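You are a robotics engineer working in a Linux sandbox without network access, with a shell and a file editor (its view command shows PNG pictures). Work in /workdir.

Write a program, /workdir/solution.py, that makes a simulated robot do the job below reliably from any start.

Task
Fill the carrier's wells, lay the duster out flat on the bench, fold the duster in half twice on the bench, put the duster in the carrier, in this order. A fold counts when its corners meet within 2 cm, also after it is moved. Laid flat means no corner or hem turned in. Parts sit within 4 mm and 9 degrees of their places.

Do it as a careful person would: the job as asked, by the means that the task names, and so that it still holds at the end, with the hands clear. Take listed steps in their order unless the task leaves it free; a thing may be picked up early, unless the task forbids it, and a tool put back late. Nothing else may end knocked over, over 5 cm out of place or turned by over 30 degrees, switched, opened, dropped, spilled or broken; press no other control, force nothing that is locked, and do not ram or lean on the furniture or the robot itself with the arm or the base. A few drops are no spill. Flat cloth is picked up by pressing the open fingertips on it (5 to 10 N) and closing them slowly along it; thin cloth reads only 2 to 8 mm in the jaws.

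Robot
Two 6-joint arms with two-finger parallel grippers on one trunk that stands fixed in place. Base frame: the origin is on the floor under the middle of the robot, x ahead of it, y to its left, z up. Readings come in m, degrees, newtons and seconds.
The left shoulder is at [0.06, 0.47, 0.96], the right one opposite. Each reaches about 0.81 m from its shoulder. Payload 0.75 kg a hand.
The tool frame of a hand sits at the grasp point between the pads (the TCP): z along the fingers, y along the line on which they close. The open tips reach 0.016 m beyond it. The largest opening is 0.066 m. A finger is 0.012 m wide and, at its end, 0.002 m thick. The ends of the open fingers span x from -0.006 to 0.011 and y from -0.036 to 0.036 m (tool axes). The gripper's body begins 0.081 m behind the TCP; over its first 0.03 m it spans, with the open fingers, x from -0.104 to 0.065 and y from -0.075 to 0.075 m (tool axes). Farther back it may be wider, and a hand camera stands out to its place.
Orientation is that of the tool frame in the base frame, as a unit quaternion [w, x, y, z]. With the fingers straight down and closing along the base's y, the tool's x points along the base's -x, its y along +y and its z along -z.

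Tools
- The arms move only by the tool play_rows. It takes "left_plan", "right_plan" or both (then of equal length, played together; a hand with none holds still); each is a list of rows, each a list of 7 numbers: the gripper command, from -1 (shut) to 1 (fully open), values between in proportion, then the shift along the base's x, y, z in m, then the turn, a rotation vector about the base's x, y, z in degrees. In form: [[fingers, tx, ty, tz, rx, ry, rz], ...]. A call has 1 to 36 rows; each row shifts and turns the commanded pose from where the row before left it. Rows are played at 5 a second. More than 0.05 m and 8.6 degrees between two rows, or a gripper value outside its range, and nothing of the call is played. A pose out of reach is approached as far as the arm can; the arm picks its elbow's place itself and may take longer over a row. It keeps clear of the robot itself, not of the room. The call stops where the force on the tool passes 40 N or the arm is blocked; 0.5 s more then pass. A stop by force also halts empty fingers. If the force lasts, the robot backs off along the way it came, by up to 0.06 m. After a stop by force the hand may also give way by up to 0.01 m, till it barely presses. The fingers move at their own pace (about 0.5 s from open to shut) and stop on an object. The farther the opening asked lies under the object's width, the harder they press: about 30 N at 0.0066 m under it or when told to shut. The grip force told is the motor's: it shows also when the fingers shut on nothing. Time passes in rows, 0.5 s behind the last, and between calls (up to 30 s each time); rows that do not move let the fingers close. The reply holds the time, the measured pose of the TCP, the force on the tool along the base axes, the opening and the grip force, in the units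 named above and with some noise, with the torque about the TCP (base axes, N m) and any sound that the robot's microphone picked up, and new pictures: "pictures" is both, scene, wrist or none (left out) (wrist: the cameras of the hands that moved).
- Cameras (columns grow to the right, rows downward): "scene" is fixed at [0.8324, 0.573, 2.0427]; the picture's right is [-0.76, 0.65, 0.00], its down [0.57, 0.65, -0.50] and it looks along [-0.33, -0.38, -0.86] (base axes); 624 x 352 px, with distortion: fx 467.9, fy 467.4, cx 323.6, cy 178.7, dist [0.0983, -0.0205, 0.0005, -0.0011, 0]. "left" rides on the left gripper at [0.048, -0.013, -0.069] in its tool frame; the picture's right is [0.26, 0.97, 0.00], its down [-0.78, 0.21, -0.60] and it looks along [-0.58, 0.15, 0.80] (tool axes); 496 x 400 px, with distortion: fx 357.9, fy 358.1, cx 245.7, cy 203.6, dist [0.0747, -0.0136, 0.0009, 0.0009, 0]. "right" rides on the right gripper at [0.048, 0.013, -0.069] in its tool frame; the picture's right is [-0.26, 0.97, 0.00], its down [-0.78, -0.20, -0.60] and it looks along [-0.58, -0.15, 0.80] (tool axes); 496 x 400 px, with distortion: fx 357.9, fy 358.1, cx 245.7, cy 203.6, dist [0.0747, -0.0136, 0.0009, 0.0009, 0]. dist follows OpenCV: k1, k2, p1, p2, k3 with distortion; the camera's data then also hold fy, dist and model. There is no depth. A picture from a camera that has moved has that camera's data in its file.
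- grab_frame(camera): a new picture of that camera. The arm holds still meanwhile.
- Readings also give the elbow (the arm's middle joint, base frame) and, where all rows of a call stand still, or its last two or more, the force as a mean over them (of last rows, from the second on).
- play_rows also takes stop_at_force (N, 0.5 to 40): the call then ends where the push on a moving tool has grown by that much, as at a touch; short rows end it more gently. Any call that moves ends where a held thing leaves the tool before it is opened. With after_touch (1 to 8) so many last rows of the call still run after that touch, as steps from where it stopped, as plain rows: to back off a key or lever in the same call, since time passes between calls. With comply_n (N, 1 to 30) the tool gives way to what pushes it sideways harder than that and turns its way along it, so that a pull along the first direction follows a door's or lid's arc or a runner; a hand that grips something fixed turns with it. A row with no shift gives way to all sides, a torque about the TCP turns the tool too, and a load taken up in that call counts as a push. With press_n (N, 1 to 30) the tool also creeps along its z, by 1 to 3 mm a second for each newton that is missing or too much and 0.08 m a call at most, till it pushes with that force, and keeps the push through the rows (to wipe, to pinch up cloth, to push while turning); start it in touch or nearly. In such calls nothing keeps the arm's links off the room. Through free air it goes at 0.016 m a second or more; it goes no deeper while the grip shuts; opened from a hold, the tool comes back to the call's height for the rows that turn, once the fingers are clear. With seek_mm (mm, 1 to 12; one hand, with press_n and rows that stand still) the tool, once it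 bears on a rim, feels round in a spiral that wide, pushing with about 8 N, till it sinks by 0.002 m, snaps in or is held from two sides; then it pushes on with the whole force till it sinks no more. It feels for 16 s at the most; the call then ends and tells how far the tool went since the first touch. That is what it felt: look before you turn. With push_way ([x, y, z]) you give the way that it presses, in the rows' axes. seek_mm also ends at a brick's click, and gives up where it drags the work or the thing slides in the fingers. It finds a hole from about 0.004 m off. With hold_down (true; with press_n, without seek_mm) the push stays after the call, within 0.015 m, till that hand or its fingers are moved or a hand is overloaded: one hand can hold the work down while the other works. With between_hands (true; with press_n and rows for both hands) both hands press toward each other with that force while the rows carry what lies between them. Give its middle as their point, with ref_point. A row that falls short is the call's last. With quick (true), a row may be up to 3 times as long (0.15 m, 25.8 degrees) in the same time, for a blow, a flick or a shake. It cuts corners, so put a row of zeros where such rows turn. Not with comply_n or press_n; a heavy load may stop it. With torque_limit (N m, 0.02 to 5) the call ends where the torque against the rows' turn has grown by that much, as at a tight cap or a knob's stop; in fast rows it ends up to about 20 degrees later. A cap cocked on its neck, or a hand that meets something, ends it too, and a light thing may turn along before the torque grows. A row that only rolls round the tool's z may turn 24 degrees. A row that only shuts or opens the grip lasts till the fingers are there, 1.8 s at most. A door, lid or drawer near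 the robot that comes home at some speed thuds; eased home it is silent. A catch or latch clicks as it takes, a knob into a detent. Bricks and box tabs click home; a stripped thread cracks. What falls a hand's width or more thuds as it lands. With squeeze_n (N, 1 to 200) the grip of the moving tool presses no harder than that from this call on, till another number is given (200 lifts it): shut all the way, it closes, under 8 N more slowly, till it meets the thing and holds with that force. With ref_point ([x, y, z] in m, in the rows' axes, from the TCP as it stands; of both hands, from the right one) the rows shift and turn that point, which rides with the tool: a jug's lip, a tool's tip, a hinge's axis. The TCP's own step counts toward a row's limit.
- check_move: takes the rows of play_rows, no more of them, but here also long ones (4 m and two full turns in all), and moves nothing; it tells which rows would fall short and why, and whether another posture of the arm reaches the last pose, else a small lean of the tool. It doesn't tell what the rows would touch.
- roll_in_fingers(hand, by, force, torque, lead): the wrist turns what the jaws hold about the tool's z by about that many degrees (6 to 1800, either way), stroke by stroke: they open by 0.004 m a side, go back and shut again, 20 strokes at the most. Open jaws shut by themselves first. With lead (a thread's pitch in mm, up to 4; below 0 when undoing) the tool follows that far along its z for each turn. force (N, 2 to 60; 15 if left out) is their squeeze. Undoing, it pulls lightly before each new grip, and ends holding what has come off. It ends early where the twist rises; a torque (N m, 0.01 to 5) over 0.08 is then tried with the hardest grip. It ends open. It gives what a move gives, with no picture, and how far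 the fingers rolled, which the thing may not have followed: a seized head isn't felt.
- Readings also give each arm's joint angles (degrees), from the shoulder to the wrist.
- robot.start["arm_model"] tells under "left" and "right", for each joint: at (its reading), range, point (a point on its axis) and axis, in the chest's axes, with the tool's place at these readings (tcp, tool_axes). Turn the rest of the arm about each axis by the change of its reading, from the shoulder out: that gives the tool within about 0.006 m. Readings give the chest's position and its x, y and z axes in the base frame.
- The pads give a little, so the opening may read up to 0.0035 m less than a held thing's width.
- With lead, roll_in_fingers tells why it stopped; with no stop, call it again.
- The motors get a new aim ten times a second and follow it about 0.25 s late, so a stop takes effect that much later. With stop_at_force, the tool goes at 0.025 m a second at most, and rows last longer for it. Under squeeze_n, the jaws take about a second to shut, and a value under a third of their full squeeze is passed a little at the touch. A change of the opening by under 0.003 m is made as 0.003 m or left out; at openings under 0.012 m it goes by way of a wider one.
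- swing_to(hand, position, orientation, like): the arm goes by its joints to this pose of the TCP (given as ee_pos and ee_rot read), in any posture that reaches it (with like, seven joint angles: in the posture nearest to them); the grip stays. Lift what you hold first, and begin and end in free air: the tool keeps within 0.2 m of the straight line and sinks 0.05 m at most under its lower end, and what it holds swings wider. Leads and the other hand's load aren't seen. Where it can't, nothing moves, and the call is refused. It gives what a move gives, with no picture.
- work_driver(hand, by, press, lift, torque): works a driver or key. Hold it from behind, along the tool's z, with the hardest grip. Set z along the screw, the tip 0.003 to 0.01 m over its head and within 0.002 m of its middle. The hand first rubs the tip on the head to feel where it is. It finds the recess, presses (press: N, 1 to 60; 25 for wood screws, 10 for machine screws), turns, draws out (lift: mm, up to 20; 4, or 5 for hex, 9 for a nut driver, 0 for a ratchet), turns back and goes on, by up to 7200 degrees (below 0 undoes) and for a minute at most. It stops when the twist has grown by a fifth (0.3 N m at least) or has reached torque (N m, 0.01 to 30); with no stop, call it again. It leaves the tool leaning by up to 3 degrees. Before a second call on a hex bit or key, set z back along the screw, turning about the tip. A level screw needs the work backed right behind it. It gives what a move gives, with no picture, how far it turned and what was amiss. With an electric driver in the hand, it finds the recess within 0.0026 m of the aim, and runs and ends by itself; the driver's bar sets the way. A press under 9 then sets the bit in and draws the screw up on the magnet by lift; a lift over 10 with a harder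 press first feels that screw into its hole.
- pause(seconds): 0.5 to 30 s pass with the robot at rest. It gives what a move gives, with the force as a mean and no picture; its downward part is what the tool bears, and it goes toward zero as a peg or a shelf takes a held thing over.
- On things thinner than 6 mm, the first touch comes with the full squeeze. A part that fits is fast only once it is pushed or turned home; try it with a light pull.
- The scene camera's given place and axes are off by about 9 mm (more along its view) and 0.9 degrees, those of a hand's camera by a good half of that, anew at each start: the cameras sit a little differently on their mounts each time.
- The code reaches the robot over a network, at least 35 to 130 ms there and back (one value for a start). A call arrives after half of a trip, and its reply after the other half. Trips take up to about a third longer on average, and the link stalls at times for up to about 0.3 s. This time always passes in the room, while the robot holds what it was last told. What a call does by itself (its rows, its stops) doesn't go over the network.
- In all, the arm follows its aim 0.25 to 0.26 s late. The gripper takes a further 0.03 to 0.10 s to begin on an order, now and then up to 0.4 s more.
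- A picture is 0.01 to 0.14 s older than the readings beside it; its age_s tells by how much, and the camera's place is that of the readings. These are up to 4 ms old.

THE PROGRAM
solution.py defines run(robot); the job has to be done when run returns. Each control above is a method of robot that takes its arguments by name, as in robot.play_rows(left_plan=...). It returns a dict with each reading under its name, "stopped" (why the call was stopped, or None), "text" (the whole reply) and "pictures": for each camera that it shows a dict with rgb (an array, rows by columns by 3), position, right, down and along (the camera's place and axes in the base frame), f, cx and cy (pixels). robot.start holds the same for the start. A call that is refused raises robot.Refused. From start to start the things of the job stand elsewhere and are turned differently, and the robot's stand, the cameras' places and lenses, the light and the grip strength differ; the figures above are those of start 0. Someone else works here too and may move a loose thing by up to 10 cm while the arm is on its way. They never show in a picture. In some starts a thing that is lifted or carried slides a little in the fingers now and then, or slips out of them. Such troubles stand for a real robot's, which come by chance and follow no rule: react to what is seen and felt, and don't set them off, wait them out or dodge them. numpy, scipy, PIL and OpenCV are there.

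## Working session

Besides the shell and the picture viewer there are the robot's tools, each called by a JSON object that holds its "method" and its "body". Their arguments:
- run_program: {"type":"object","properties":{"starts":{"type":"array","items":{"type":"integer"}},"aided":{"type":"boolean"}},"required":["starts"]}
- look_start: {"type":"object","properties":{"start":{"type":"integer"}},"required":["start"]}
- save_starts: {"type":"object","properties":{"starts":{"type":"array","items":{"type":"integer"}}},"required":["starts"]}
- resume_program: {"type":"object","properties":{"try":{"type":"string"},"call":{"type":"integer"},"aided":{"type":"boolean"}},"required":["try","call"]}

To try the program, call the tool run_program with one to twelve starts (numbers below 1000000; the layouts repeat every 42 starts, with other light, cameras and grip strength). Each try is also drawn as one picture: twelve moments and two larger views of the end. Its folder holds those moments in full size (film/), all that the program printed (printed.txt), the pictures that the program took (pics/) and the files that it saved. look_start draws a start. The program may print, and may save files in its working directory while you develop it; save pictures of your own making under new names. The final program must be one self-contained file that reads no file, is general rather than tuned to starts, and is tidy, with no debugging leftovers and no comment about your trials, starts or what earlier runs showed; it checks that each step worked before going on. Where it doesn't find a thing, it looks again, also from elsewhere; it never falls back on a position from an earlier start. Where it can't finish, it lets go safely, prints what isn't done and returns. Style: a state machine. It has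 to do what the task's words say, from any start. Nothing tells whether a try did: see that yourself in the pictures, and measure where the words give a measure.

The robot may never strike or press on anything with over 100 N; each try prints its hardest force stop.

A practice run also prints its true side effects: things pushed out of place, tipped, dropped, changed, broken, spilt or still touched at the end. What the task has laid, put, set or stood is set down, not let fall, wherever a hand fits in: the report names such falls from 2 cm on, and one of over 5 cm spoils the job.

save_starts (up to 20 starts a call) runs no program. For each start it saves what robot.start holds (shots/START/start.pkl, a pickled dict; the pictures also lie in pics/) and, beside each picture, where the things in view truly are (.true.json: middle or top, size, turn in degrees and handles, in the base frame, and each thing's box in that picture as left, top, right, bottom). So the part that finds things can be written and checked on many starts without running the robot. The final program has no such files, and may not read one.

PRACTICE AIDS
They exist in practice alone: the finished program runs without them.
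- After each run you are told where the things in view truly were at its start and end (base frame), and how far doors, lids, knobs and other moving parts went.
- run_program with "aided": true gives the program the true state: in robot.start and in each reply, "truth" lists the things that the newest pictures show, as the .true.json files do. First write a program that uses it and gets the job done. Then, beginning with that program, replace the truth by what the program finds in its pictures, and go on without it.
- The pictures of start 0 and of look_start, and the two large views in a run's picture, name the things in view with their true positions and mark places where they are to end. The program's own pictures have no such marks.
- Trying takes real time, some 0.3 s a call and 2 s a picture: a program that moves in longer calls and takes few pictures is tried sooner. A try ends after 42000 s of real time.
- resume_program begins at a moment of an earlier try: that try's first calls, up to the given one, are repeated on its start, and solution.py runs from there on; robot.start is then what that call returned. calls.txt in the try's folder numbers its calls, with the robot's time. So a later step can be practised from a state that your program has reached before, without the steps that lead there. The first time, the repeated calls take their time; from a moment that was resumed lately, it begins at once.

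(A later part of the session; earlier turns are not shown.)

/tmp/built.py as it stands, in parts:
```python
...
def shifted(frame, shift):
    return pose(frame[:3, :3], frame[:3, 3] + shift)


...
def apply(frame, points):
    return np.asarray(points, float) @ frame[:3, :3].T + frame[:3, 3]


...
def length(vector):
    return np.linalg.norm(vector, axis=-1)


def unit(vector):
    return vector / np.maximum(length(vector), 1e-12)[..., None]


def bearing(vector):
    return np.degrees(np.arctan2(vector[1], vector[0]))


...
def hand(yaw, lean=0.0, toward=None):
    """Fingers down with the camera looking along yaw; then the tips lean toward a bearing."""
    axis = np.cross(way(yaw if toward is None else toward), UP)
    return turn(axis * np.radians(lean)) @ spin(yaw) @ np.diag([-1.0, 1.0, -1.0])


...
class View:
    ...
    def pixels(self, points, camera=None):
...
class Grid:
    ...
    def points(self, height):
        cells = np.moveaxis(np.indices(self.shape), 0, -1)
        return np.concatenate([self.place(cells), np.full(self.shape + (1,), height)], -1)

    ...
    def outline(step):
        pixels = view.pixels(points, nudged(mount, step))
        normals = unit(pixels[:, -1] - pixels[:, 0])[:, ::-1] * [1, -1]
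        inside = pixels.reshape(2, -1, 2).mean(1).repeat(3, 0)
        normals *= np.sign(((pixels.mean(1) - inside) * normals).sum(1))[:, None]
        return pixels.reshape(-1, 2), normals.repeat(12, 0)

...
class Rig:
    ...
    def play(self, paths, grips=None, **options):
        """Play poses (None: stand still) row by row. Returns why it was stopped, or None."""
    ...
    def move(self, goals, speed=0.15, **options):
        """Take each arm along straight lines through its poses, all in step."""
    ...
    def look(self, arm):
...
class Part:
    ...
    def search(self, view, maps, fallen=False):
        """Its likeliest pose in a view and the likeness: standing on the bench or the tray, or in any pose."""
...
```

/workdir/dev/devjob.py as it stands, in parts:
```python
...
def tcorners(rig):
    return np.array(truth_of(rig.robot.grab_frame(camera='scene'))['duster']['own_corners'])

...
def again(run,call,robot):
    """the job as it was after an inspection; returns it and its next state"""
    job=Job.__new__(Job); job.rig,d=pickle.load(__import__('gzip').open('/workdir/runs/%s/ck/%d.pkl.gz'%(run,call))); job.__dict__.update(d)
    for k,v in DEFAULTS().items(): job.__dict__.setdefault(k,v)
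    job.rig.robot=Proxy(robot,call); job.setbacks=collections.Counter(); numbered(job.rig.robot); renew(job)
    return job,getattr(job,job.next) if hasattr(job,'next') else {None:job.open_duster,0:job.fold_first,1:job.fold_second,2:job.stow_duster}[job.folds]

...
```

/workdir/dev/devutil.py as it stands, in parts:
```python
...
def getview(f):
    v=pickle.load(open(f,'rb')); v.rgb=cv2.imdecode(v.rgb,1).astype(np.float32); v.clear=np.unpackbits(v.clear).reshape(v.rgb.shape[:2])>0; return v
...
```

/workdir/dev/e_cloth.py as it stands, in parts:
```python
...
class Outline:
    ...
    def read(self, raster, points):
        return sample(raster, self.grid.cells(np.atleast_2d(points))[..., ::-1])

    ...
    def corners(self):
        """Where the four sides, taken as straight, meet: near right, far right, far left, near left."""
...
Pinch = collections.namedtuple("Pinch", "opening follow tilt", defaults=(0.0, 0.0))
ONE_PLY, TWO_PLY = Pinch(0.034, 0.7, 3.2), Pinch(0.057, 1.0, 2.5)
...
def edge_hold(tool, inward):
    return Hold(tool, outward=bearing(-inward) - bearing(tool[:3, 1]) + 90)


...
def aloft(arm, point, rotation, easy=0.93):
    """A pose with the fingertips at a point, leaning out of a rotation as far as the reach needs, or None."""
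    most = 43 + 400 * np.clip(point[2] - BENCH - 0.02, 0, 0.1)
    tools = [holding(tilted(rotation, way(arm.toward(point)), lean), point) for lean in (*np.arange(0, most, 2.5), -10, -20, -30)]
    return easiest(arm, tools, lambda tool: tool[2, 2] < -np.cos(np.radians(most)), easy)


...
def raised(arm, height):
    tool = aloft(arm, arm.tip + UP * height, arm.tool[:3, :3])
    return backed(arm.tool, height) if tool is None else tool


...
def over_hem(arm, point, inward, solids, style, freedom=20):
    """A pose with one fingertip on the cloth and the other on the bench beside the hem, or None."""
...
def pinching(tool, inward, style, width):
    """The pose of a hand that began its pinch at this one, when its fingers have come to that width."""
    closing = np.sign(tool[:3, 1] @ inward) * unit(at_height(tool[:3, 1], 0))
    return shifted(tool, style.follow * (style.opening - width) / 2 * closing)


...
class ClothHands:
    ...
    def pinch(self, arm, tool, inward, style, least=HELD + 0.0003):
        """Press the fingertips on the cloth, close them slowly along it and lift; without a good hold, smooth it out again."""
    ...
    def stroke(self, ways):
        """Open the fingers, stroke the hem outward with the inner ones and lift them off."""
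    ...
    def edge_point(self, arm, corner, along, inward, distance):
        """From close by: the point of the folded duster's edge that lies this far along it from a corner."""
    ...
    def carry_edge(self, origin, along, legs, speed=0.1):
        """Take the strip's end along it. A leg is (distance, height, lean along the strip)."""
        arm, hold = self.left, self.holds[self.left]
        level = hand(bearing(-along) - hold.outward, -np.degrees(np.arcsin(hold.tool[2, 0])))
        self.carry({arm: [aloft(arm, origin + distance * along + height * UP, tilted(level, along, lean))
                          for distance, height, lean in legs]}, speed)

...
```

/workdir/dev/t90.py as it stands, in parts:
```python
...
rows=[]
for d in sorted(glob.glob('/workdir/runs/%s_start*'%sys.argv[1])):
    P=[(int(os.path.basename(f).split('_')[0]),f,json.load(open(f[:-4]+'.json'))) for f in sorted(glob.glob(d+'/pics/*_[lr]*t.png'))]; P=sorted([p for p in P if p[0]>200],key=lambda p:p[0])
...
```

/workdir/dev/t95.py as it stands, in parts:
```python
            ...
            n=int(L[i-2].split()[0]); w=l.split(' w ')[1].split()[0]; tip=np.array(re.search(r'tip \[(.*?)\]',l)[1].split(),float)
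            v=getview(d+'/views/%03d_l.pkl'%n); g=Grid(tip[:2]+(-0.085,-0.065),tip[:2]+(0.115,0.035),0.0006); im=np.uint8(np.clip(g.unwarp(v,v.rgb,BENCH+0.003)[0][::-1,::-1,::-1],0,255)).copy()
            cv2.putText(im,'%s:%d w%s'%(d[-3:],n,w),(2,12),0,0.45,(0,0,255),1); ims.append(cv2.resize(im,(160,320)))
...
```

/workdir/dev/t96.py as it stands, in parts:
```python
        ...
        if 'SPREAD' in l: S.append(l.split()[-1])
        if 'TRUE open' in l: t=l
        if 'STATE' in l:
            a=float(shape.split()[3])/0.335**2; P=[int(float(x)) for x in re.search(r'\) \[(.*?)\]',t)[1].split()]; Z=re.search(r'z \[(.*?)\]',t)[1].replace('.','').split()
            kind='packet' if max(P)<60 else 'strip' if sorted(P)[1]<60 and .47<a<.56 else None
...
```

View /workdir/dev/v.png

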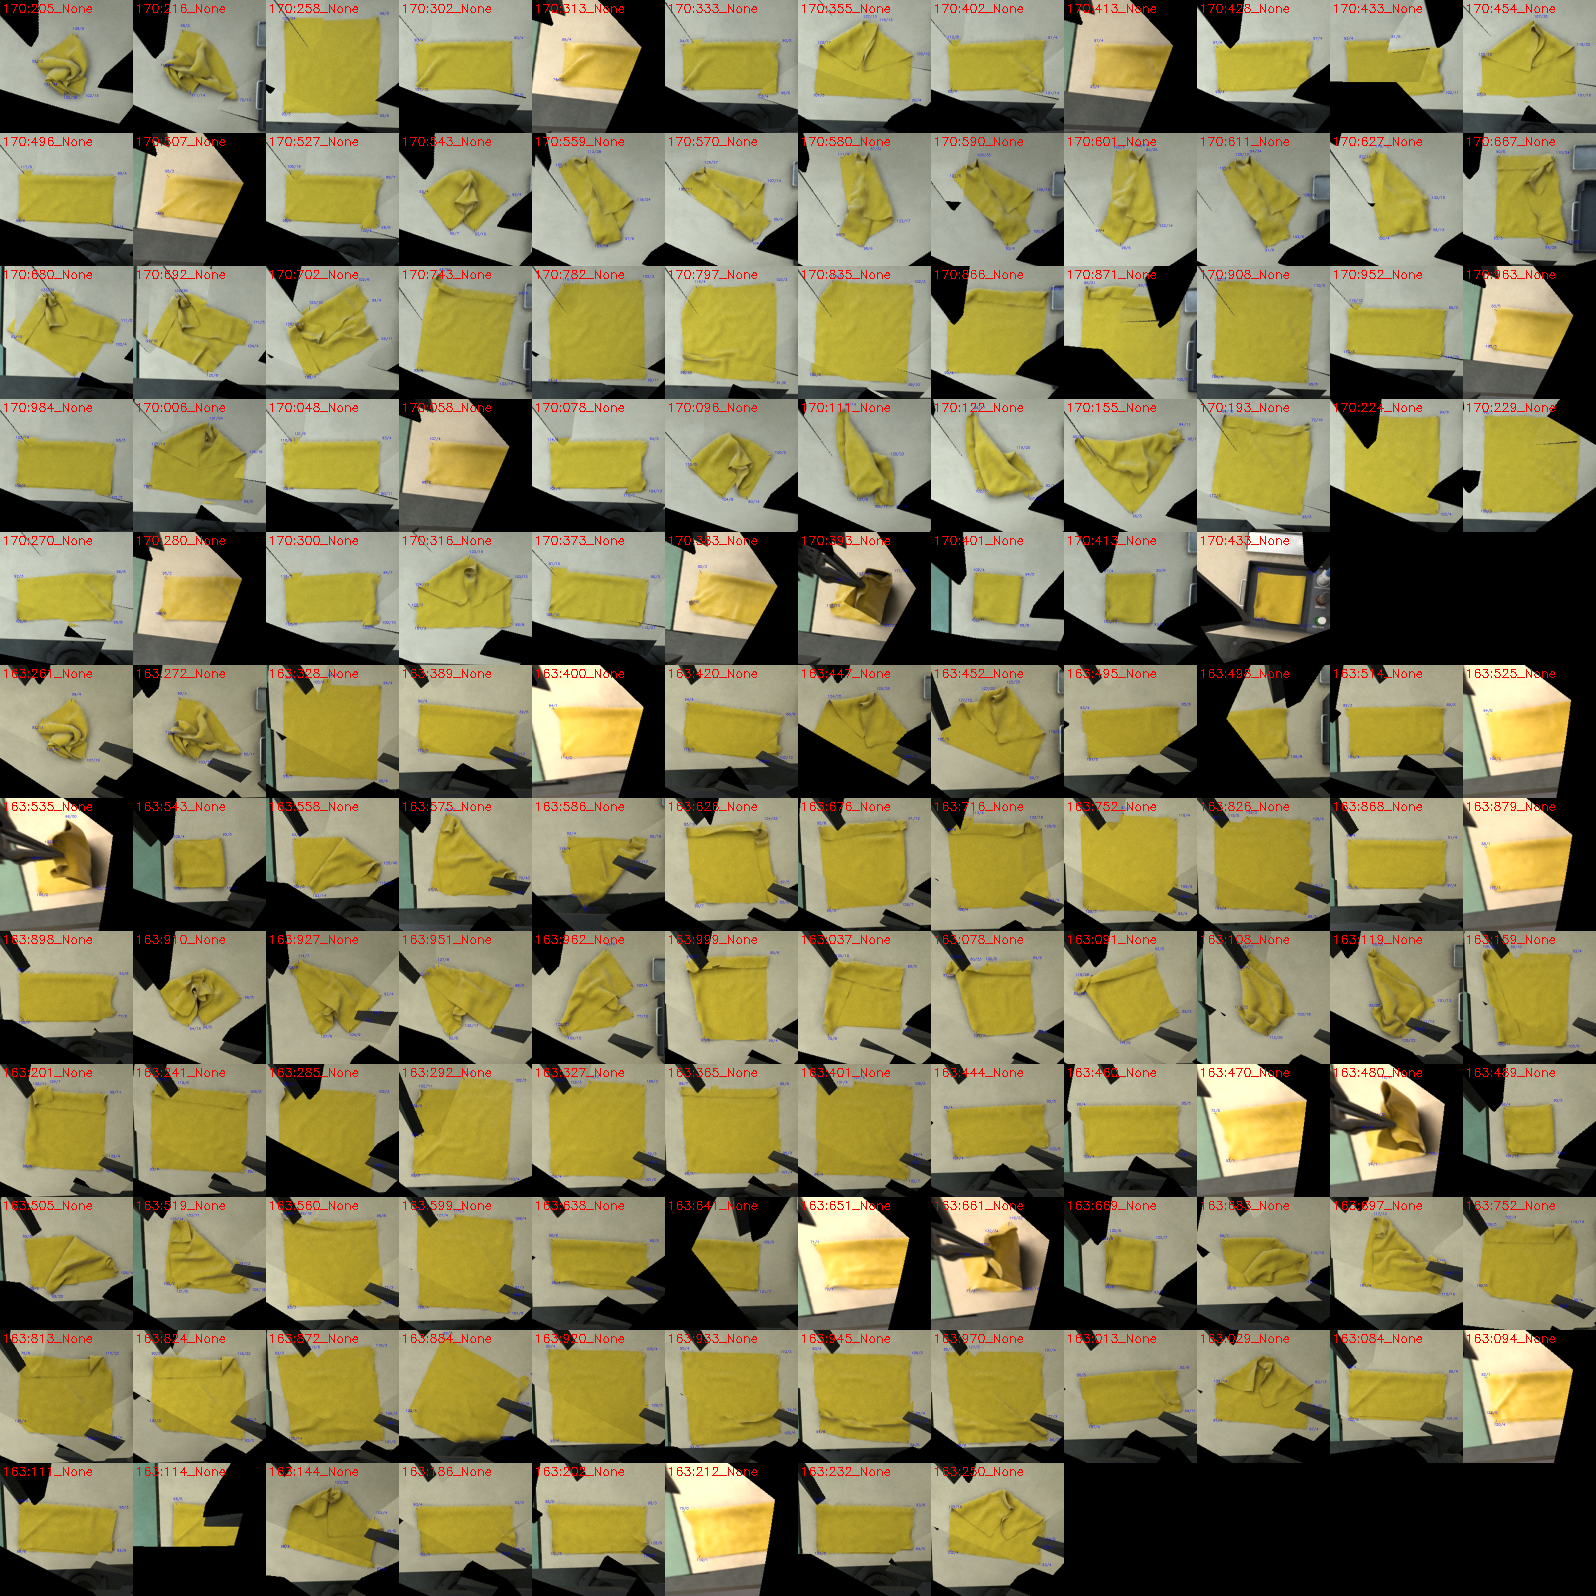

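```bash
cd /workdir/dev; for f in x_f2.py x_modes.py sol_f2.py x_pf.py; do echo "=== $f $(date -r $f +%d_%H:%M)"; head -40 $f | cut -c1-220; done; grep -h "TWO_PLY *=\|TWO_PLY = " old/*.py | sort | uniq -c
```

```text
=== x_f2.py 04_19:46
from devjob import *
def fold2(job,legs,hold=0.07,style=TWO_PLY,offs=(-0.001,-0.003,-0.0007,0.004),speed=0.1,target=None,relook=None):
    """legs: (distance from the right end, or if negative from the left; height; lean; yaw; aside); None: look"""
    h=job.hands; rig=job.rig; corners=job.outline.corners(); arm=h.left; along=unit(corners[3]-corners[0]); ahead=np.cross(along,UP); R=h.right
    left=corners[3]+((target or hold-0.004)+offs[0])*ahead-offs[1]*along; right=corners[0]+(hold+offs[2])*ahead+offs[3]*along; n=length(left-right)
    c0=tcorners(rig)
    tool=over_hem(arm,right,along,h.solids,style); h.pinch(arm,tool,along,style); h.holds[arm]=edge_hold(tool,along); first=True
    def see():
        p=at_height(arm.tip,BENCH+0.04)+0.02*ahead-0.02*along; v=rig.look(R); q=v.pixels(p).ravel(); k=length(p-v.eye)/0.3
        cv2.imwrite('g%04dc.png'%rig.robot.n,np.uint8(np.clip(cv2.warpAffine(v.rgb,np.array([[k,0,150-k*q[0]],[0,k,130-k*q[1]]]),(300,260)),0,255))[::-1,::-1,::-1])
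        try: print('PINCHDRAG',((np.array(truth_of(rig.reply)['duster']['own_corners'])[3]-c0[3])[:2]*1e3).round().astype(int))
        except Exception as e: print('nodrag',e)
    for i,group in enumerate(legs):
        T=[aloft(arm,(right if d>0 else left)+d*along+UP*z+a*ahead,spin(yaw)@tilted(hand(bearing(along)-90),along,lean)) for d,z,lean,yaw,a in ((*g,0,0)[:5] for g in group)]
        h.carry({arm:T},0.05 if group is legs[-1] else speed)
        if first: rig.move({R:viewpoint(R,right+0.2*along+0.05*UP,0.46,0,25,floor=BENCH+0.15,spot=(0,-0.2))},speed=0.3); first=False
        if group is not legs[-1]: see()
        if relook and i in relook: shot(rig,arm,'%04dL'%rig.robot.n)
    h.stroke({arm:along}); see(); stack(rig,'end')

def film(job,p,k0=0.3):
    rig=job.rig; v=rig.look(rig.right); q=v.pixels(p).ravel(); k=length(p-v.eye)/k0
    cv2.imwrite('g%04dc.png'%rig.robot.n,np.uint8(np.clip(cv2.warpAffine(v.rgb,np.array([[k,0,150-k*q[0]],[0,k,130-k*q[1]]]),(300,260)),0,255))[::-1,::-1,::-1])
def sweep(job,corners,opening=0.02,lean=25,heights=(0.011,0.012,0.016,0.03),off=0.0):
    h=job.hands; rig=job.rig; arm=h.left; d=unit(corners[2]-corners[0]); P=[corners[0]+s*(corners[2]-corners[0])+off*np.cross(UP,d) for s in (0.3,0.55,0.75,1.0)]
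    rot=hand(bearing(d),lean)
    rig.move({rig.right:viewpoint(rig.right,corners.mean(0),0.42,0,25,floor=BENCH+0.15,spot=(0,-0.2))},speed=0.3)
    rig.move({arm:[aloft(arm,P[0]+UP*z,rot) for z in (0.09,0.04)]},grips={arm:order(opening)})
    for p,z in zip(P,heights):
        rig.move({arm:aloft(arm,p+UP*z,rot)},speed=0.06); film(job,corners.mean(0)+0.02*UP); print('PINCHZ %.0f'%((arm.tip[2]-BENCH)*1e3))
    rig.move({arm:clear_of_bench(arm)}); film(job,corners.mean(0)+0.02*UP); stack(rig,'swept')
=== x_modes.py 04_02:28
from devjob import *
import e_cloth
def take_mode(rig,arm,tip,other,modes):
    for k,(mode,d,e) in enumerate(modes):
        o=close_look(rig,arm,tip.point+0.02*tip.inward)
        near=[t for t in o.tips() if length(t.point-tip.point)<0.05]
        if not near: raise Setback('tip lost')
        tip=min(near,key=lambda t:length(t.point-tip.point)+t.angle/2000); p,u=tip.point,tip.inward
        s=np.sign(np.cross(u,other-p)[2]); b=way(bearing(u)+s*min(tip.angle,100)/2); a=way(bearing(b)-s*90); inw=np.zeros(3)
        if mode=='A': w=e; T=astride(arm,p+d*u,bearing(u)+90)
        if mode=='C': w=d+0.008; inw=a; T=astride(arm,p+e*b+(d-w/2)*a,bearing(a),15)
        if mode=='D': w=d+0.008; inw=u; T=astride(arm,p+(d-w/2)*u,bearing(u),15)
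        if T is None: print('unreachable',mode); continue
        if mode!='A': T=tilt(T,np.cross(inw,UP),4)
        draw(rig,o,'%s%d'%(mode,d*1e3),apply(T,[TIP+[0,w/2,0],TIP-[0,w/2,0]]),size=200)
        pinch(rig,arm,T,w,inw); hold=Hold(arm.tip,wrap(bearing(u if mode!='C' else a+b)-yaw_of(arm)))
        rig.move({arm:shifted(arm.tool,UP*0.03)},speed=0.08); c=tcorners(rig); i=np.argmin(length(c-arm.tip))
        print('RESULT',arm.side[0],mode,d,e,'corner',i,'angle %.0f'%tip.angle,'w %.1f'%(arm.width*1e3),'abz',(np.array([a,b,UP])@(c[i]-arm.tip)*1e3).round())
        if arm.width>0.0009: return hold,mode
    raise Setback('no hold')
def hem2(rig,holds,kinds,frame,span,legs,y0,speed=0.2):
    h=bearing(frame[:3,0])
    carry(rig,holds,{arm:[(apply(frame,(x,y0+y,z)),h+side*(45 if kinds[arm]=='C' else an)) for x,z,an in legs] for arm,y,side in ((rig.right,0,1),(rig.left,span,-1))},speed)
def cycle(job,modes,tag):
    rig=job.rig; L,R=rig.left,rig.right; F=lane(job.carrier,0.265); o=job.outline; holds=job.holds; kinds={}
    T=o.tips(); q=o.corners(); a,b=[min(T,key=lambda t:length(t.point-q[i])+t.angle/2000) for i in (0,3)]
    park(rig,L)
    holds[R],kinds[R]=take_mode(rig,R,a,b.point,modes); holds[L],kinds[L]=take_mode(rig,L,b,a.point,modes)
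    carry(rig,holds,{arm:[(arm.tip+UP*0.1,yaw_of(arm)+h.inward)] for arm,h in holds.items()})
    hem2(rig,holds,kinds,F,0.23,[(0.08,0.37,90)],0.02); span=tauten(rig,holds)
    hem2(rig,holds,kinds,F,span,[(-0.065,0.36,110),(-0.065,0.27,110)],0.02)
    hem2(rig,holds,kinds,F,span,[(0.045,0.26,125),(0.155,0.19,125),(0.245,0.09,125),(0.315,0.02,125)],0.02)
    release(rig,holds); park(rig,R)
    o=job.outline=survey(rig,L,apply(F,(SIDE/2,SIDE/2,0))); q=o.corners(); draw(rig,o,tag,q)
    print('RESULT laid span %.3f area %.4f'%(span,o.area),(length(q-np.roll(q,1,0))*1e3).round(),(o.depth(q)*1e3).round(),(apply(inverse(F),q)[:,:2].ravel()*1e3).round())
e_cloth.ONE_LAYER=0.0008
=== sol_f2.py 04_23:32
import sys; sys.path.insert(0,'/workdir/dev')
from devjob import *
@guarded
def run(robot):
    job,st=again('203_start52',343,robot); job.patience=job.rig.reply['time']+220
    job.open_duster=job.stow_duster=lambda: None
    job.run(job.fold_second)
=== x_pf.py 05_04:55
from devjob import *
def filmed(job,hold,style,force=7,lip=0.008,side=0,chunk=2,film=True,step=0.005):
    import e_cloth
    h=job.hands; rig=job.rig; arm=h.left; corners=job.outline.corners(); along=unit(corners[3]-corners[0]); ahead=np.cross(along,UP); inward=-along if side else along
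    e_cloth.LIP=lip; p=h.edge_point(arm,corners[3*side],ahead,inward,hold); tool=over_hem(arm,p,inward,h.solids,style); e_cloth.LIP=0.008
    h.press_on(arm,tool,style.opening,force); ims=[]
    def pic():
        v=rig.look(arm); q=v.pixels(arm.tip).ravel(); a=cv2.getRectSubPix(np.uint8(np.clip(v.rgb[...,::-1]*1.3,0,255)),(220,200),(float(q[0]),float(q[1])))[::-1,::-1].copy()
        cv2.putText(a,'%.1f'%(arm.width*1e3),(3,14),0,0.5,(0,0,255),1); ims.append(a)
    widths=np.r_[np.arange(style.opening,0.006,-step),0,0]; tools=[pinching(tool,inward,style,max(w,0.004)) for w in widths]
    rows=[np.r_[order(w),s[3:],0,0,0].tolist() for w,s in zip(widths[1:],map(gap,tools,tools[1:]))]
    if film: pic()
    else: chunk=36
    for i in range(0,len(rows),chunk):
        rig.take(rig.robot.play_rows(left_plan=rows[i:i+chunk],press_n=force,push_way=DOWN))
        if film: pic()
    arm.grip=-1.0; w0=arm.width; rig.move({arm:shifted(arm.tool,UP*0.025)},speed=0.08); pic(); w=arm.width
    print('SAMPLE',side,hold,tuple(style[:3]),force,lip,step,'w %.1f %.1f'%(w0*1e3,w*1e3))
    cv2.imwrite('g%04d.png'%rig.robot.n,np.hstack(ims))
    rig.move({arm:shifted(tools[-1],0.012*UP)},speed=0.08); h.stroke({arm:-inward})
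      2 ONE_PLY, TWO_PLY = Pinch(0.034, 0.7, 3.2), Pinch(0.057, 1.0, 2.5)
      3 ONE_PLY, TWO_PLY = Pinch(0.036, 0.7, 3.2), Pinch(0.045, 1.0, 3.2, 0.007)
      1 ONE_PLY, TWO_PLY = Pinch(0.036, 0.7, 3.2), Pinch(0.05, 1.0, 2.9, 0.007)
      1 ONE_PLY, TWO_PLY = Pinch(0.036, 0.7, 3.2), Pinch(0.056, 1.0, 3.2)
      1 ONE_PLY, TWO_PLY = Pinch(0.036, 0.7, 3.2, 3.2), Pinch(0.056, 1.0, 3.2, 3.2)
```

```bash
cd /workdir/runs; for d in 219_start* 217_start* 215_start*; do grep -H "no good hold" $d/log.txt | head -3 | cut -c1-60; done; grep -n "STATE" 219_start145/log.txt | head -12
```

```text
219_start150/log.txt:380 fold_second: the fingers got no goo
219_start150/log.txt:407 fold_second: the fingers got no goo
219_start153/log.txt:333 fold_second: the fingers got no goo
219_start153/log.txt:362 fold_second: the fingers got no goo
219_start157/log.txt:443 fold_second: the fingers got no goo
219_start157/log.txt:490 fold_second: the fingers got no goo
219_start157/log.txt:519 fold_second: the fingers got no googrep: 219_start145/log.txt: No such file or directory
```

```bash
cd /workdir/runs; grep -H "SAMPLE" 2*/log.txt | sed 's/log.txt//; s/np.float64//g' | cut -c1-120 | head -50; for s in 150 153 157; do grep "STATE" 219_start$s/log.txt | head -8; done
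```

```text
216_start110/:193 SAMPLE 0 0.068 (0.05, 1.0, 2.9) 7 0.008 0.005 w 50.4 3.0
216_start110/:216 SAMPLE 1 0.068 (0.05, 1.0, 2.9) 7 0.008 0.005 w 49.8 2.4
216_start110/:239 SAMPLE 0 0.1 (0.05, 1.0, 1.5) 7 0.004 0.005 w 49.5 3.3
216_start110/:262 SAMPLE 1 0.1 (0.05, 1.0, 1.5) 7 0.004 0.005 w 49.8 5.4
228 STATE folds None open_duster t=355
238 STATE folds None open_duster t=376
280 STATE folds 0 fold_first t=446
348 STATE folds 1 fold_second t=544
364 STATE folds 1 fold_second t=570
391 STATE folds 1 fold_second t=615
418 STATE folds 1 fold_second t=660
444 STATE folds 1 unfold_duster t=709
185 STATE folds None open_duster t=279
193 STATE folds None open_duster t=298
259 STATE folds 0 fold_first t=405
317 STATE folds 1 fold_second t=496
346 STATE folds 1 fold_second t=544
375 STATE folds 1 fold_second t=590
399 STATE folds 1 unfold_duster t=634
414 STATE folds None open_duster t=669
250 STATE folds None open_duster t=401
262 STATE folds None open_duster t=424
314 STATE folds 0 fold_first t=505
380 STATE folds 1 fold_second t=600
396 STATE folds 1 fold_second t=624
427 STATE folds 1 fold_second t=674
456 STATE folds 1 fold_second t=721
474 STATE folds 1 fold_second t=750
```

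```bash
cd /workdir/dev; echo 0 > ../ck/variant; cat > x_hem.py <<'E'
from devjob import *
import e_cloth
IMS=[]
def out(*a): print(*a,file=sys.__stdout__)
def pic(rig,arm,txt=''):
    v=rig.look(arm); q=v.pixels(arm.tip).ravel(); a=cv2.getRectSubPix(np.uint8(np.clip(v.rgb[...,::-1]*1.3,0,255)),(360,300),(float(q[0]),float(q[1])))[::-1,::-1].copy()
    a=cv2.resize(a,(264,220),interpolation=cv2.INTER_AREA); cv2.putText(a,'%s %.1f'%(txt,arm.width*1e3),(3,14),0,0.5,(0,0,255),1); IMS.append(a)
    L=IMS+[IMS[0]*0]*(-len(IMS)%6); cv2.imwrite('/workdir/dev/v.png',np.vstack([np.hstack(L[i:i+6]) for i in range(0,len(L),6)]))
def pat(h,arm,points,rot,opening=0,force=4):
    rig=h.rig; h.press_on(arm,aloft(arm,points[0]+UP*0.002,rot),opening,force); T=arm.tool
    for a,b in zip(points,points[1:]):
        rig.move({arm:[shifted(T,UP*0.008+a-points[0]),shifted(T,UP*0.008+b-points[0]),shifted(T,-UP*0.003+b-points[0])]},speed=0.04); rig.play({arm:[None]})
    rig.move({arm:raised(arm,0.05)},speed=0.1)
def test(job,name,style,lip=0.008,hold=0.068,iron=(),force=7,side=0):
    h=job.hands; rig=job.rig; arm=h.left; corners=job.outline.corners(); along=unit(corners[3]-corners[0]); ahead=np.cross(along,UP); inward=-along if side else along
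    p=h.edge_point(arm,corners[3*side],ahead,inward,hold)
    if len(iron):
        pat(h,arm,[p+i*inward for i in iron],hand(bearing(inward)-90)); p=h.edge_point(arm,corners[3*side],ahead,inward,hold)
    tool=over_hem(arm,p+(0.008-lip)*inward,inward,h.solids,style); c0=tcorners(rig); two=np.argsort(length(c0-p))[:2]
    real=h.press_on
    def press_on(*a): real(*a); pic(rig,arm,name)
    h.press_on=press_on; h.pinch(arm,tool,inward,style,0); del h.press_on
    w=arm.width; h.holds[arm]=edge_hold(tool,inward); h.carry_edge(p,inward,[(0.052,0.052,0)]); pic(rig,arm); c=tcorners(rig); h.holds.clear()
    out(name,tuple(style),lip,'w %.1f %.1f'%(w*1e3,arm.width*1e3),*(((c[two]-arm.tip)@np.array([ahead,inward,UP]).T)*1e3).round().astype(int),'t=%.0f'%rig.reply['time'])
    rig.move({arm:shifted(pinching(tool,inward,style,0.004),0.012*UP-0.015*inward)},speed=0.08); h.stroke({arm:-inward})
E
cat > ../solution.py <<'E'
import sys; sys.path.insert(0,'/workdir/dev')
from x_hem import *
@guarded
def run(robot):
    job,st=again('219_start153',317,robot)
    test(job,'plain',TWO_PLY)
    test(job,'iron',TWO_PLY,iron=(0.02,0.011,0.003))
    test(job,'onhem',Pinch(0.054,1.0,1.0),lip=-0.005)
    test(job,'plain',TWO_PLY)
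E
```

```text
(no output)
```

{"method": "resume_program", "body": {"try": "219_start153", "call": 317, "aided": true}}

```text
start 153: the program ran to its end; ended at 607 s after 79 calls; force stops 0; side effects: none; picture: runs/234_start153/film.png
truly, at the start (base frame, m): screen spray middle [0.602, -0.38, 0.796], turned -87.0 degrees; contact cleaner middle [0.596, -0.25, 0.791], turned -87.0 degrees; dusting brush middle [0.591, -0.125, 0.784], turned -87.0 degrees; heat paste middle [0.605, -0.445, 0.767], turned -87.0 degrees; solder dispenser middle [0.599, -0.315, 0.775], turned -87.0 degrees; fuse pack middle [0.593, -0.185, 0.77], turned -87.0 degrees; duster middle [0.504, 0.18, 0.761], its own corners [[0.478, 0.188, 0.741], [0.422, 0.12, 0.761], [0.629, 0.151, 0.741], [0.543, 0.285, 0.742]], 24% lying open; bench top [0.583, -0.193, 0.74], turned -91.0 degrees; carrier top [0.395, -0.203, 0.744], turned -91.0 degrees; house-call carrier middle [0.394, -0.268, 0.757], turned -91.0 degrees; long steel tray middle [0.598, -0.285, 0.746], turned -87.0 degrees
truly, at the end (base frame, m): screen spray middle [0.465, -0.349, 0.796], turned -39.0 degrees; contact cleaner middle [0.464, -0.412, 0.791], turned -98.0 degrees; dusting brush middle [0.397, -0.347, 0.784], turned -128.0 degrees; heat paste middle [0.396, -0.412, 0.767], turned 32.0 degrees; fuse pack middle [0.324, -0.409, 0.77], turned -91.0 degrees; duster middle [0.386, 0.088, 0.745], its own corners [[0.311, 0.258, 0.746], [0.324, -0.053, 0.741], [0.319, -0.046, 0.741], [0.325, 0.253, 0.741]], 47% lying open; bench top [0.583, -0.193, 0.74], turned -91.0 degrees; carrier top [0.396, -0.203, 0.744], turned -91.0 degrees; house-call carrier middle [0.394, -0.268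, 0.757], turned -91.0 degrees; folded blue t-shirt middle [0.458, -0.674, 0.769], turned -90.0 degrees; folded blue t-shirt middle [0.464, -0.682, 0.749], turned -93.0 degrees; long steel tray middle [0.598, -0.285, 0.746], turned -87.0 degrees
330 plain (0.057, 1.0, 2.5) 0.008 w 3.6 3.6 [-31 -19  20] [-49 -10  30] t=513
358 iron (0.057, 1.0, 2.5) 0.008 w 3.4 3.4 [-37   8  14] [-46  16  32] t=552
375 onhem (0.054, 1.0, 1.0) -0.005 w 2.6 2.6 [-51  -4  -1] [-39 -29  -3] t=574
392 plain (0.057, 1.0, 2.5) 0.008 w 3.1 3.1 [-45 -32   0] [-51 -34   0] t=597
```

View /workdir/dev/v.png

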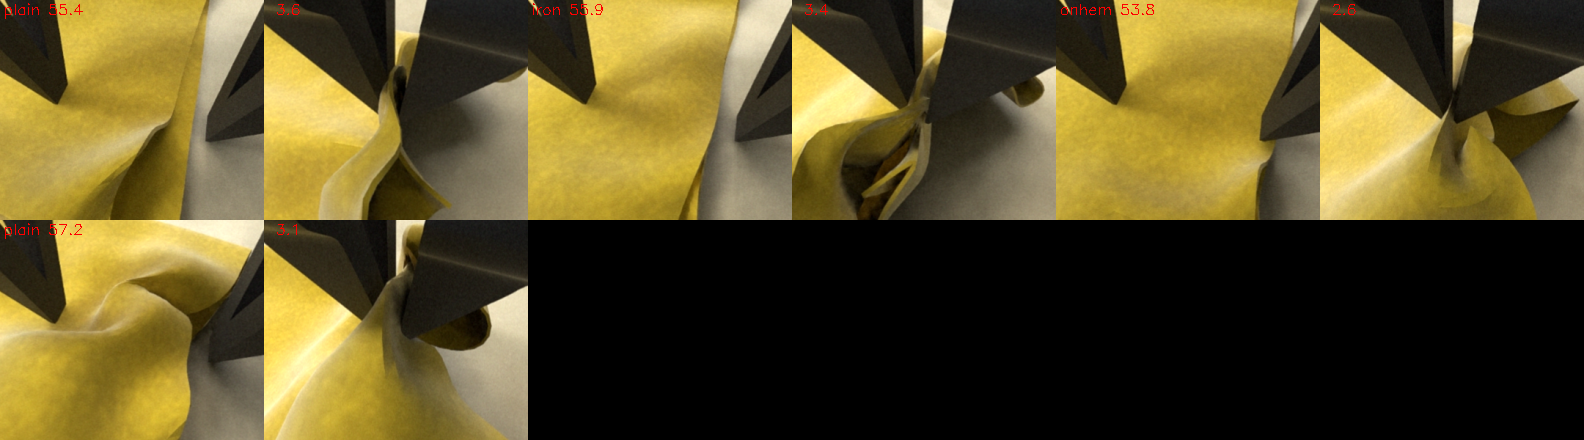

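```bash
cd /workdir/dev; cat > t97.py <<'E'
import sys,glob,re,os,cv2,numpy as np
from devjob import *
ims=[]
for d in sorted(sum((glob.glob('/workdir/runs/%s_start*'%r) for r in sys.argv[1:]),[])):
    if not os.path.exists(d+'/log.txt'): continue
    L=open(d+'/log.txt').read().split('\n'); one=[]; two=[]; edge=0
    for i,l in enumerate(L):
        if 'EDGE' in l: edge=i
        if 'PINCH l' in l:
            w=float(re.search(r' w (\S+)',l)[1])
            if i-edge<4:
                res=next((x for x in L[i:] if 'TRUE open' in x),None); P=max(int(float(x)) for x in re.search(r'\) \[(.*?)\]',res)[1].split()) if res else -1
                two.append('%.1f>%d'%(w,P))
                b=next((x for x in L[i:i+4] if 'BEHIND' in x),None)
                if b:
                    v=getview(d+'/views/%03d_l.pkl'%int(b.split()[0])); q=v.pixels(apply(v.tool,TIP)).ravel()
                    a=cv2.getRectSubPix(np.uint8(np.clip(v.rgb[...,::-1]*1.3,0,255)),(300,300),(float(q[0]),float(q[1])))[::-1,::-1].copy(); a=cv2.resize(a,(160,160),interpolation=cv2.INTER_AREA)
                    cv2.putText(a,d[-3:]+' '+two[-1],(2,12),0,0.45,(255,255,255),1); ims.append((w,a))
            else: one.append(w)
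    print(d[-12:],one,two)
ims=[a for w,a in sorted(ims,key=lambda x:x[0])]; ims+=[ims[0]*0]*(-len(ims)%10); cv2.imwrite('v.png',np.vstack([np.hstack(ims[i:i+10]) for i in range(0,len(ims),10)]))
E
python3 t97.py 215 217 219 | cut -c1-170
```

```text
215_start110 [1.8, 1.8, 1.8, 2.7, 0.0, 5.7, 2.7, 2.1, 2.1] ['3.0>26']
215_start111 [1.6, 0.8, 1.6, 1.8, 2.2] ['8.8>339', '10.0>338', '8.0>338', '10.8>331']
215_start112 [1.2, 1.9, 2.2, 2.4, 2.4, 0.0, 2.2, 1.9] ['8.2>339', '2.6>20']
215_start113 [1.4, 0.7, 0.0, 1.8, 2.5, 2.5, 1.4, 1.8, 1.8] ['2.9>28']
215_start114 [1.6, 2.9, 1.4, 1.8, 1.6, 6.8, 1.8] []
215_start115 [2.6, 2.0, 1.8, 2.3, 2.0, 2.5, 2.0] ['5.2>20']
215_start116 [1.5, 1.8, 1.5, 2.5, 0.0, 4.0, 1.8, 2.2] ['4.5>16']
215_start117 [1.8, 0.7, 2.5, 0.0, 3.6, 1.8, 2.2, 1.8, 2.2] ['5.8>-1']
215_start118 [1.3, 0.8, 1.9, 1.9, 1.9, 1.5, 2.1] ['6.1>21']
215_start119 [1.9, 1.7, 1.9, 2.7, 2.7, 1.7, 2.5, 2.1] ['3.0>18', '4.6>15']
215_start120 [1.9, 0.0, 1.9, 2.2, 2.5, 1.3, 2.0, 2.8, 0.0, 2.4] ['4.1>25']
215_start121 [1.8, 1.5, 2.2, 2.4, 1.9, 2.6] ['3.0>27', '2.8>14']
217_start126 [1.8, 1.8, 1.2] ['3.6>336', '3.6>335', '2.7>336', '3.3>336', '2.4>336', '3.3>341', '2.7>342']
217_start127 [0.9, 1.9, 1.4, 2.0, 1.7, 2.4, 0.0, 2.7, 3.2] ['3.1>28']
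217_start128 [2.6, 1.3, 0.0, 3.3, 2.0, 2.6, 2.0, 2.6, 1.7, 0.0, 2.6, 4.3] []
217_start129 [1.1, 2.1, 1.7, 0.0, 3.4, 2.7, 2.1, 2.9, 1.5, 1.9, 1.5] ['3.0>20']
217_start130 [1.7, 2.0, 2.3, 2.0, 2.3, 1.7, 3.6, 0.0, 5.0, 2.0, 2.3] ['7.9>19']
217_start131 [1.8, 1.8, 1.3, 0.0, 0.0, 3.7, 0.0, 4.0, 1.9, 1.4, 1.4] ['2.2>18']
217_start132 [1.9, 1.4, 1.9, 1.9, 2.6, 0.0, 1.9, 0.9, 1.5, 1.7, 2.7] ['4.4>14']
217_start133 [2.0, 1.0, 1.7, 2.0, 2.4, 7.8, 1.0, 3.1, 2.7, 3.7, 0.0, 2.0] ['4.4>19']
217_start134 [1.5, 1.9, 1.2, 0.0, 1.9, 2.2, 1.9, 1.2] ['10.5>336', '6.5>10', '5.0>-1']
217_start135 [0.0, 1.8, 1.0, 1.4, 2.4, 1.4, 0.0, 0.0, 3.2, 2.1, 2.1, 2.4, 2.1] ['4.9>9']
217_start136 [1.8, 2.2, 0.0, 1.4, 2.2, 1.4, 1.8, 2.2, 0.0, 2.9, 1.8, 0.7, 1.8] ['6.8>16', '7.6>12']
217_start137 [1.9, 1.5, 1.5, 1.5, 1.9, 1.9, 1.9, 1.5, 1.9, 0.0, 3.4] ['9.1>18']
219_start144 [0.0, 1.6, 1.6] ['4.3>13']
219_start146 [1.7, 0.0, 1.8, 1.4, 2.4, 2.2, 1.8] ['6.7>20', '7.4>13']
219_start149 [2.1, 1.8, 9.0, 1.8, 1.8] ['6.0>17']
219_start150 [1.9, 1.5, 2.2, 2.2, 1.5, 1.5, 1.2, 2.5, 2.5] ['3.4>333', '2.5>335', '2.8>19']
219_start151 [0.6, 1.6, 1.3] ['4.8>12']
219_start152 [0.0, 0.0, 1.8, 1.8, 1.8, 2.4, 1.0, 1.8, 1.8, 1.8] ['6.6>16', '4.9>-1']
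219_start153 [0.0, 1.8, 0.0, 1.8, 3.1, 0.0, 0.0, 0.0, 0.0, 0.0, 0.0, 1.8, 2.1, 1.6, 1.6] ['2.6>341', '3.1>340', '3.4>62', '11.4>-1']
219_start154 [0.0, 1.9, 1.7] ['5.0>19']
219_start155 [0.1, 2.0, 1.5, 2.2, 2.1, 2.0] ['8.0>19']
219_start156 [1.3, 1.3] ['6.3>15']
219_start157 [1.6, 1.2, 7.6, 1.2, 2.0, 1.6, 0.0, 0.0, 0.0, 0.0] ['10.0>337', '3.2>337', '2.8>338', '2.8>336', '4.8>24']
219_start158 [1.9, 0.9, 1.2, 2.8, 1.5, 1.2, 1.9, 1.2, 1.9, 0.0, 2.5] ['5.9>12']
```

View /workdir/dev/v.png

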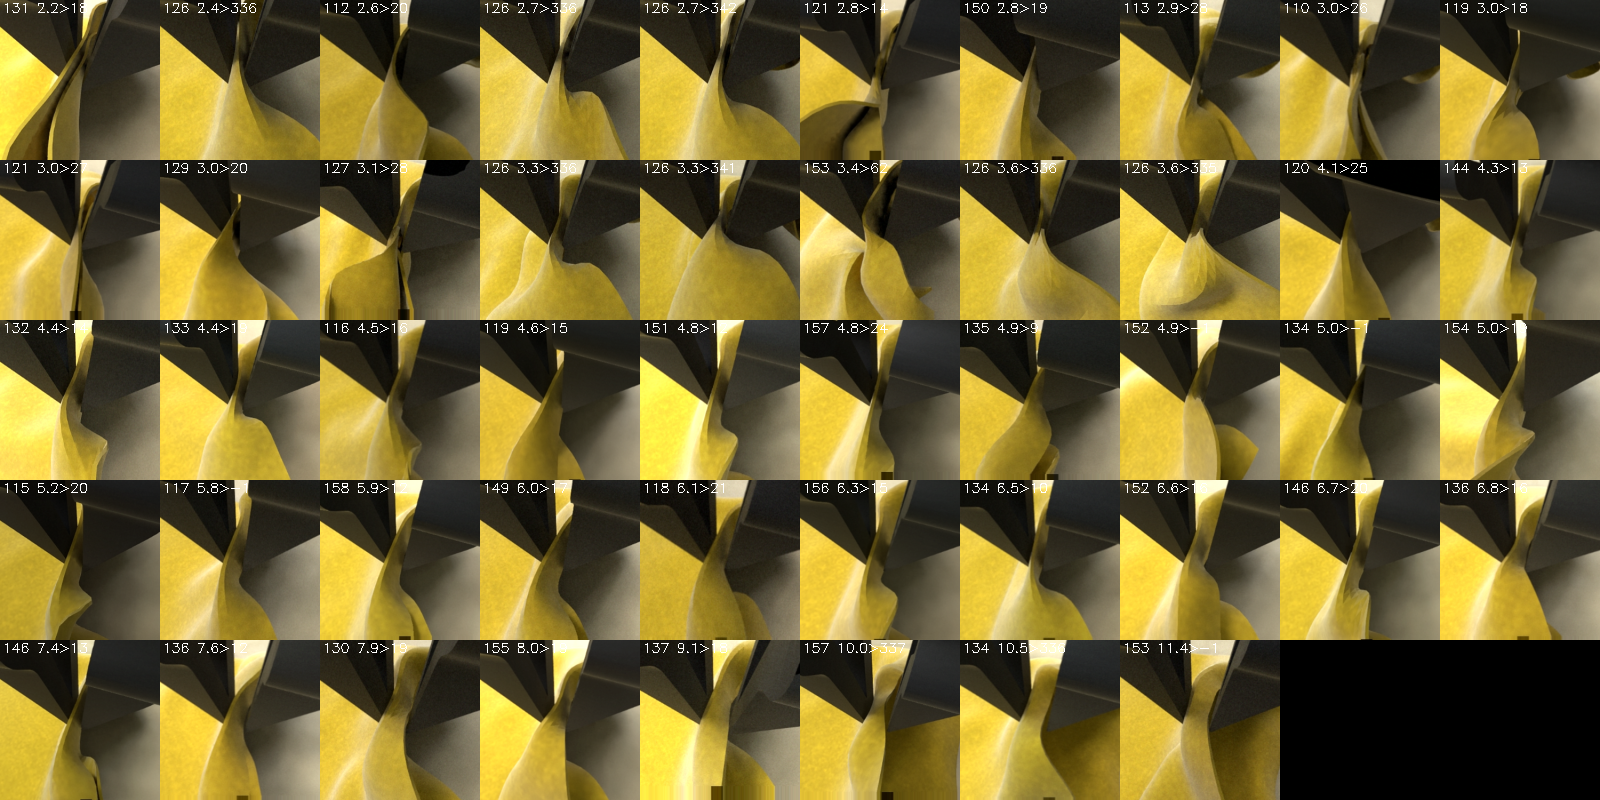

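```bash
cd /workdir/dev; cat > t98.py <<'E'
import sys,glob,re,os,cv2,numpy as np
ims=[]
for s in sys.argv[1:]:
    d='/workdir/runs/229_start'+s
    for l in open(d+'/replay.txt'):
        m=re.match(r'(\d+) t=0 area (\d+)%',l)
        if m and int(m[2])>=93:
            f=glob.glob(d+'/top_%04d_*'%int(m[1]))[0]; im=cv2.resize(cv2.imread(f)[30:450,30:450],(266,266),interpolation=cv2.INTER_AREA); cv2.putText(im,s+':'+m[1],(100,130),0,0.5,(0,0,255),1); ims.append(im)
print(len(ims)); ims=ims[:36]; ims+=[ims[0]*0]*(-len(ims)%6); cv2.imwrite('v.png',np.vstack([np.hstack(ims[i:i+6]) for i in range(0,len(ims),6)]))
E
python3 t98.py 164 168 163
```

```text
49
```

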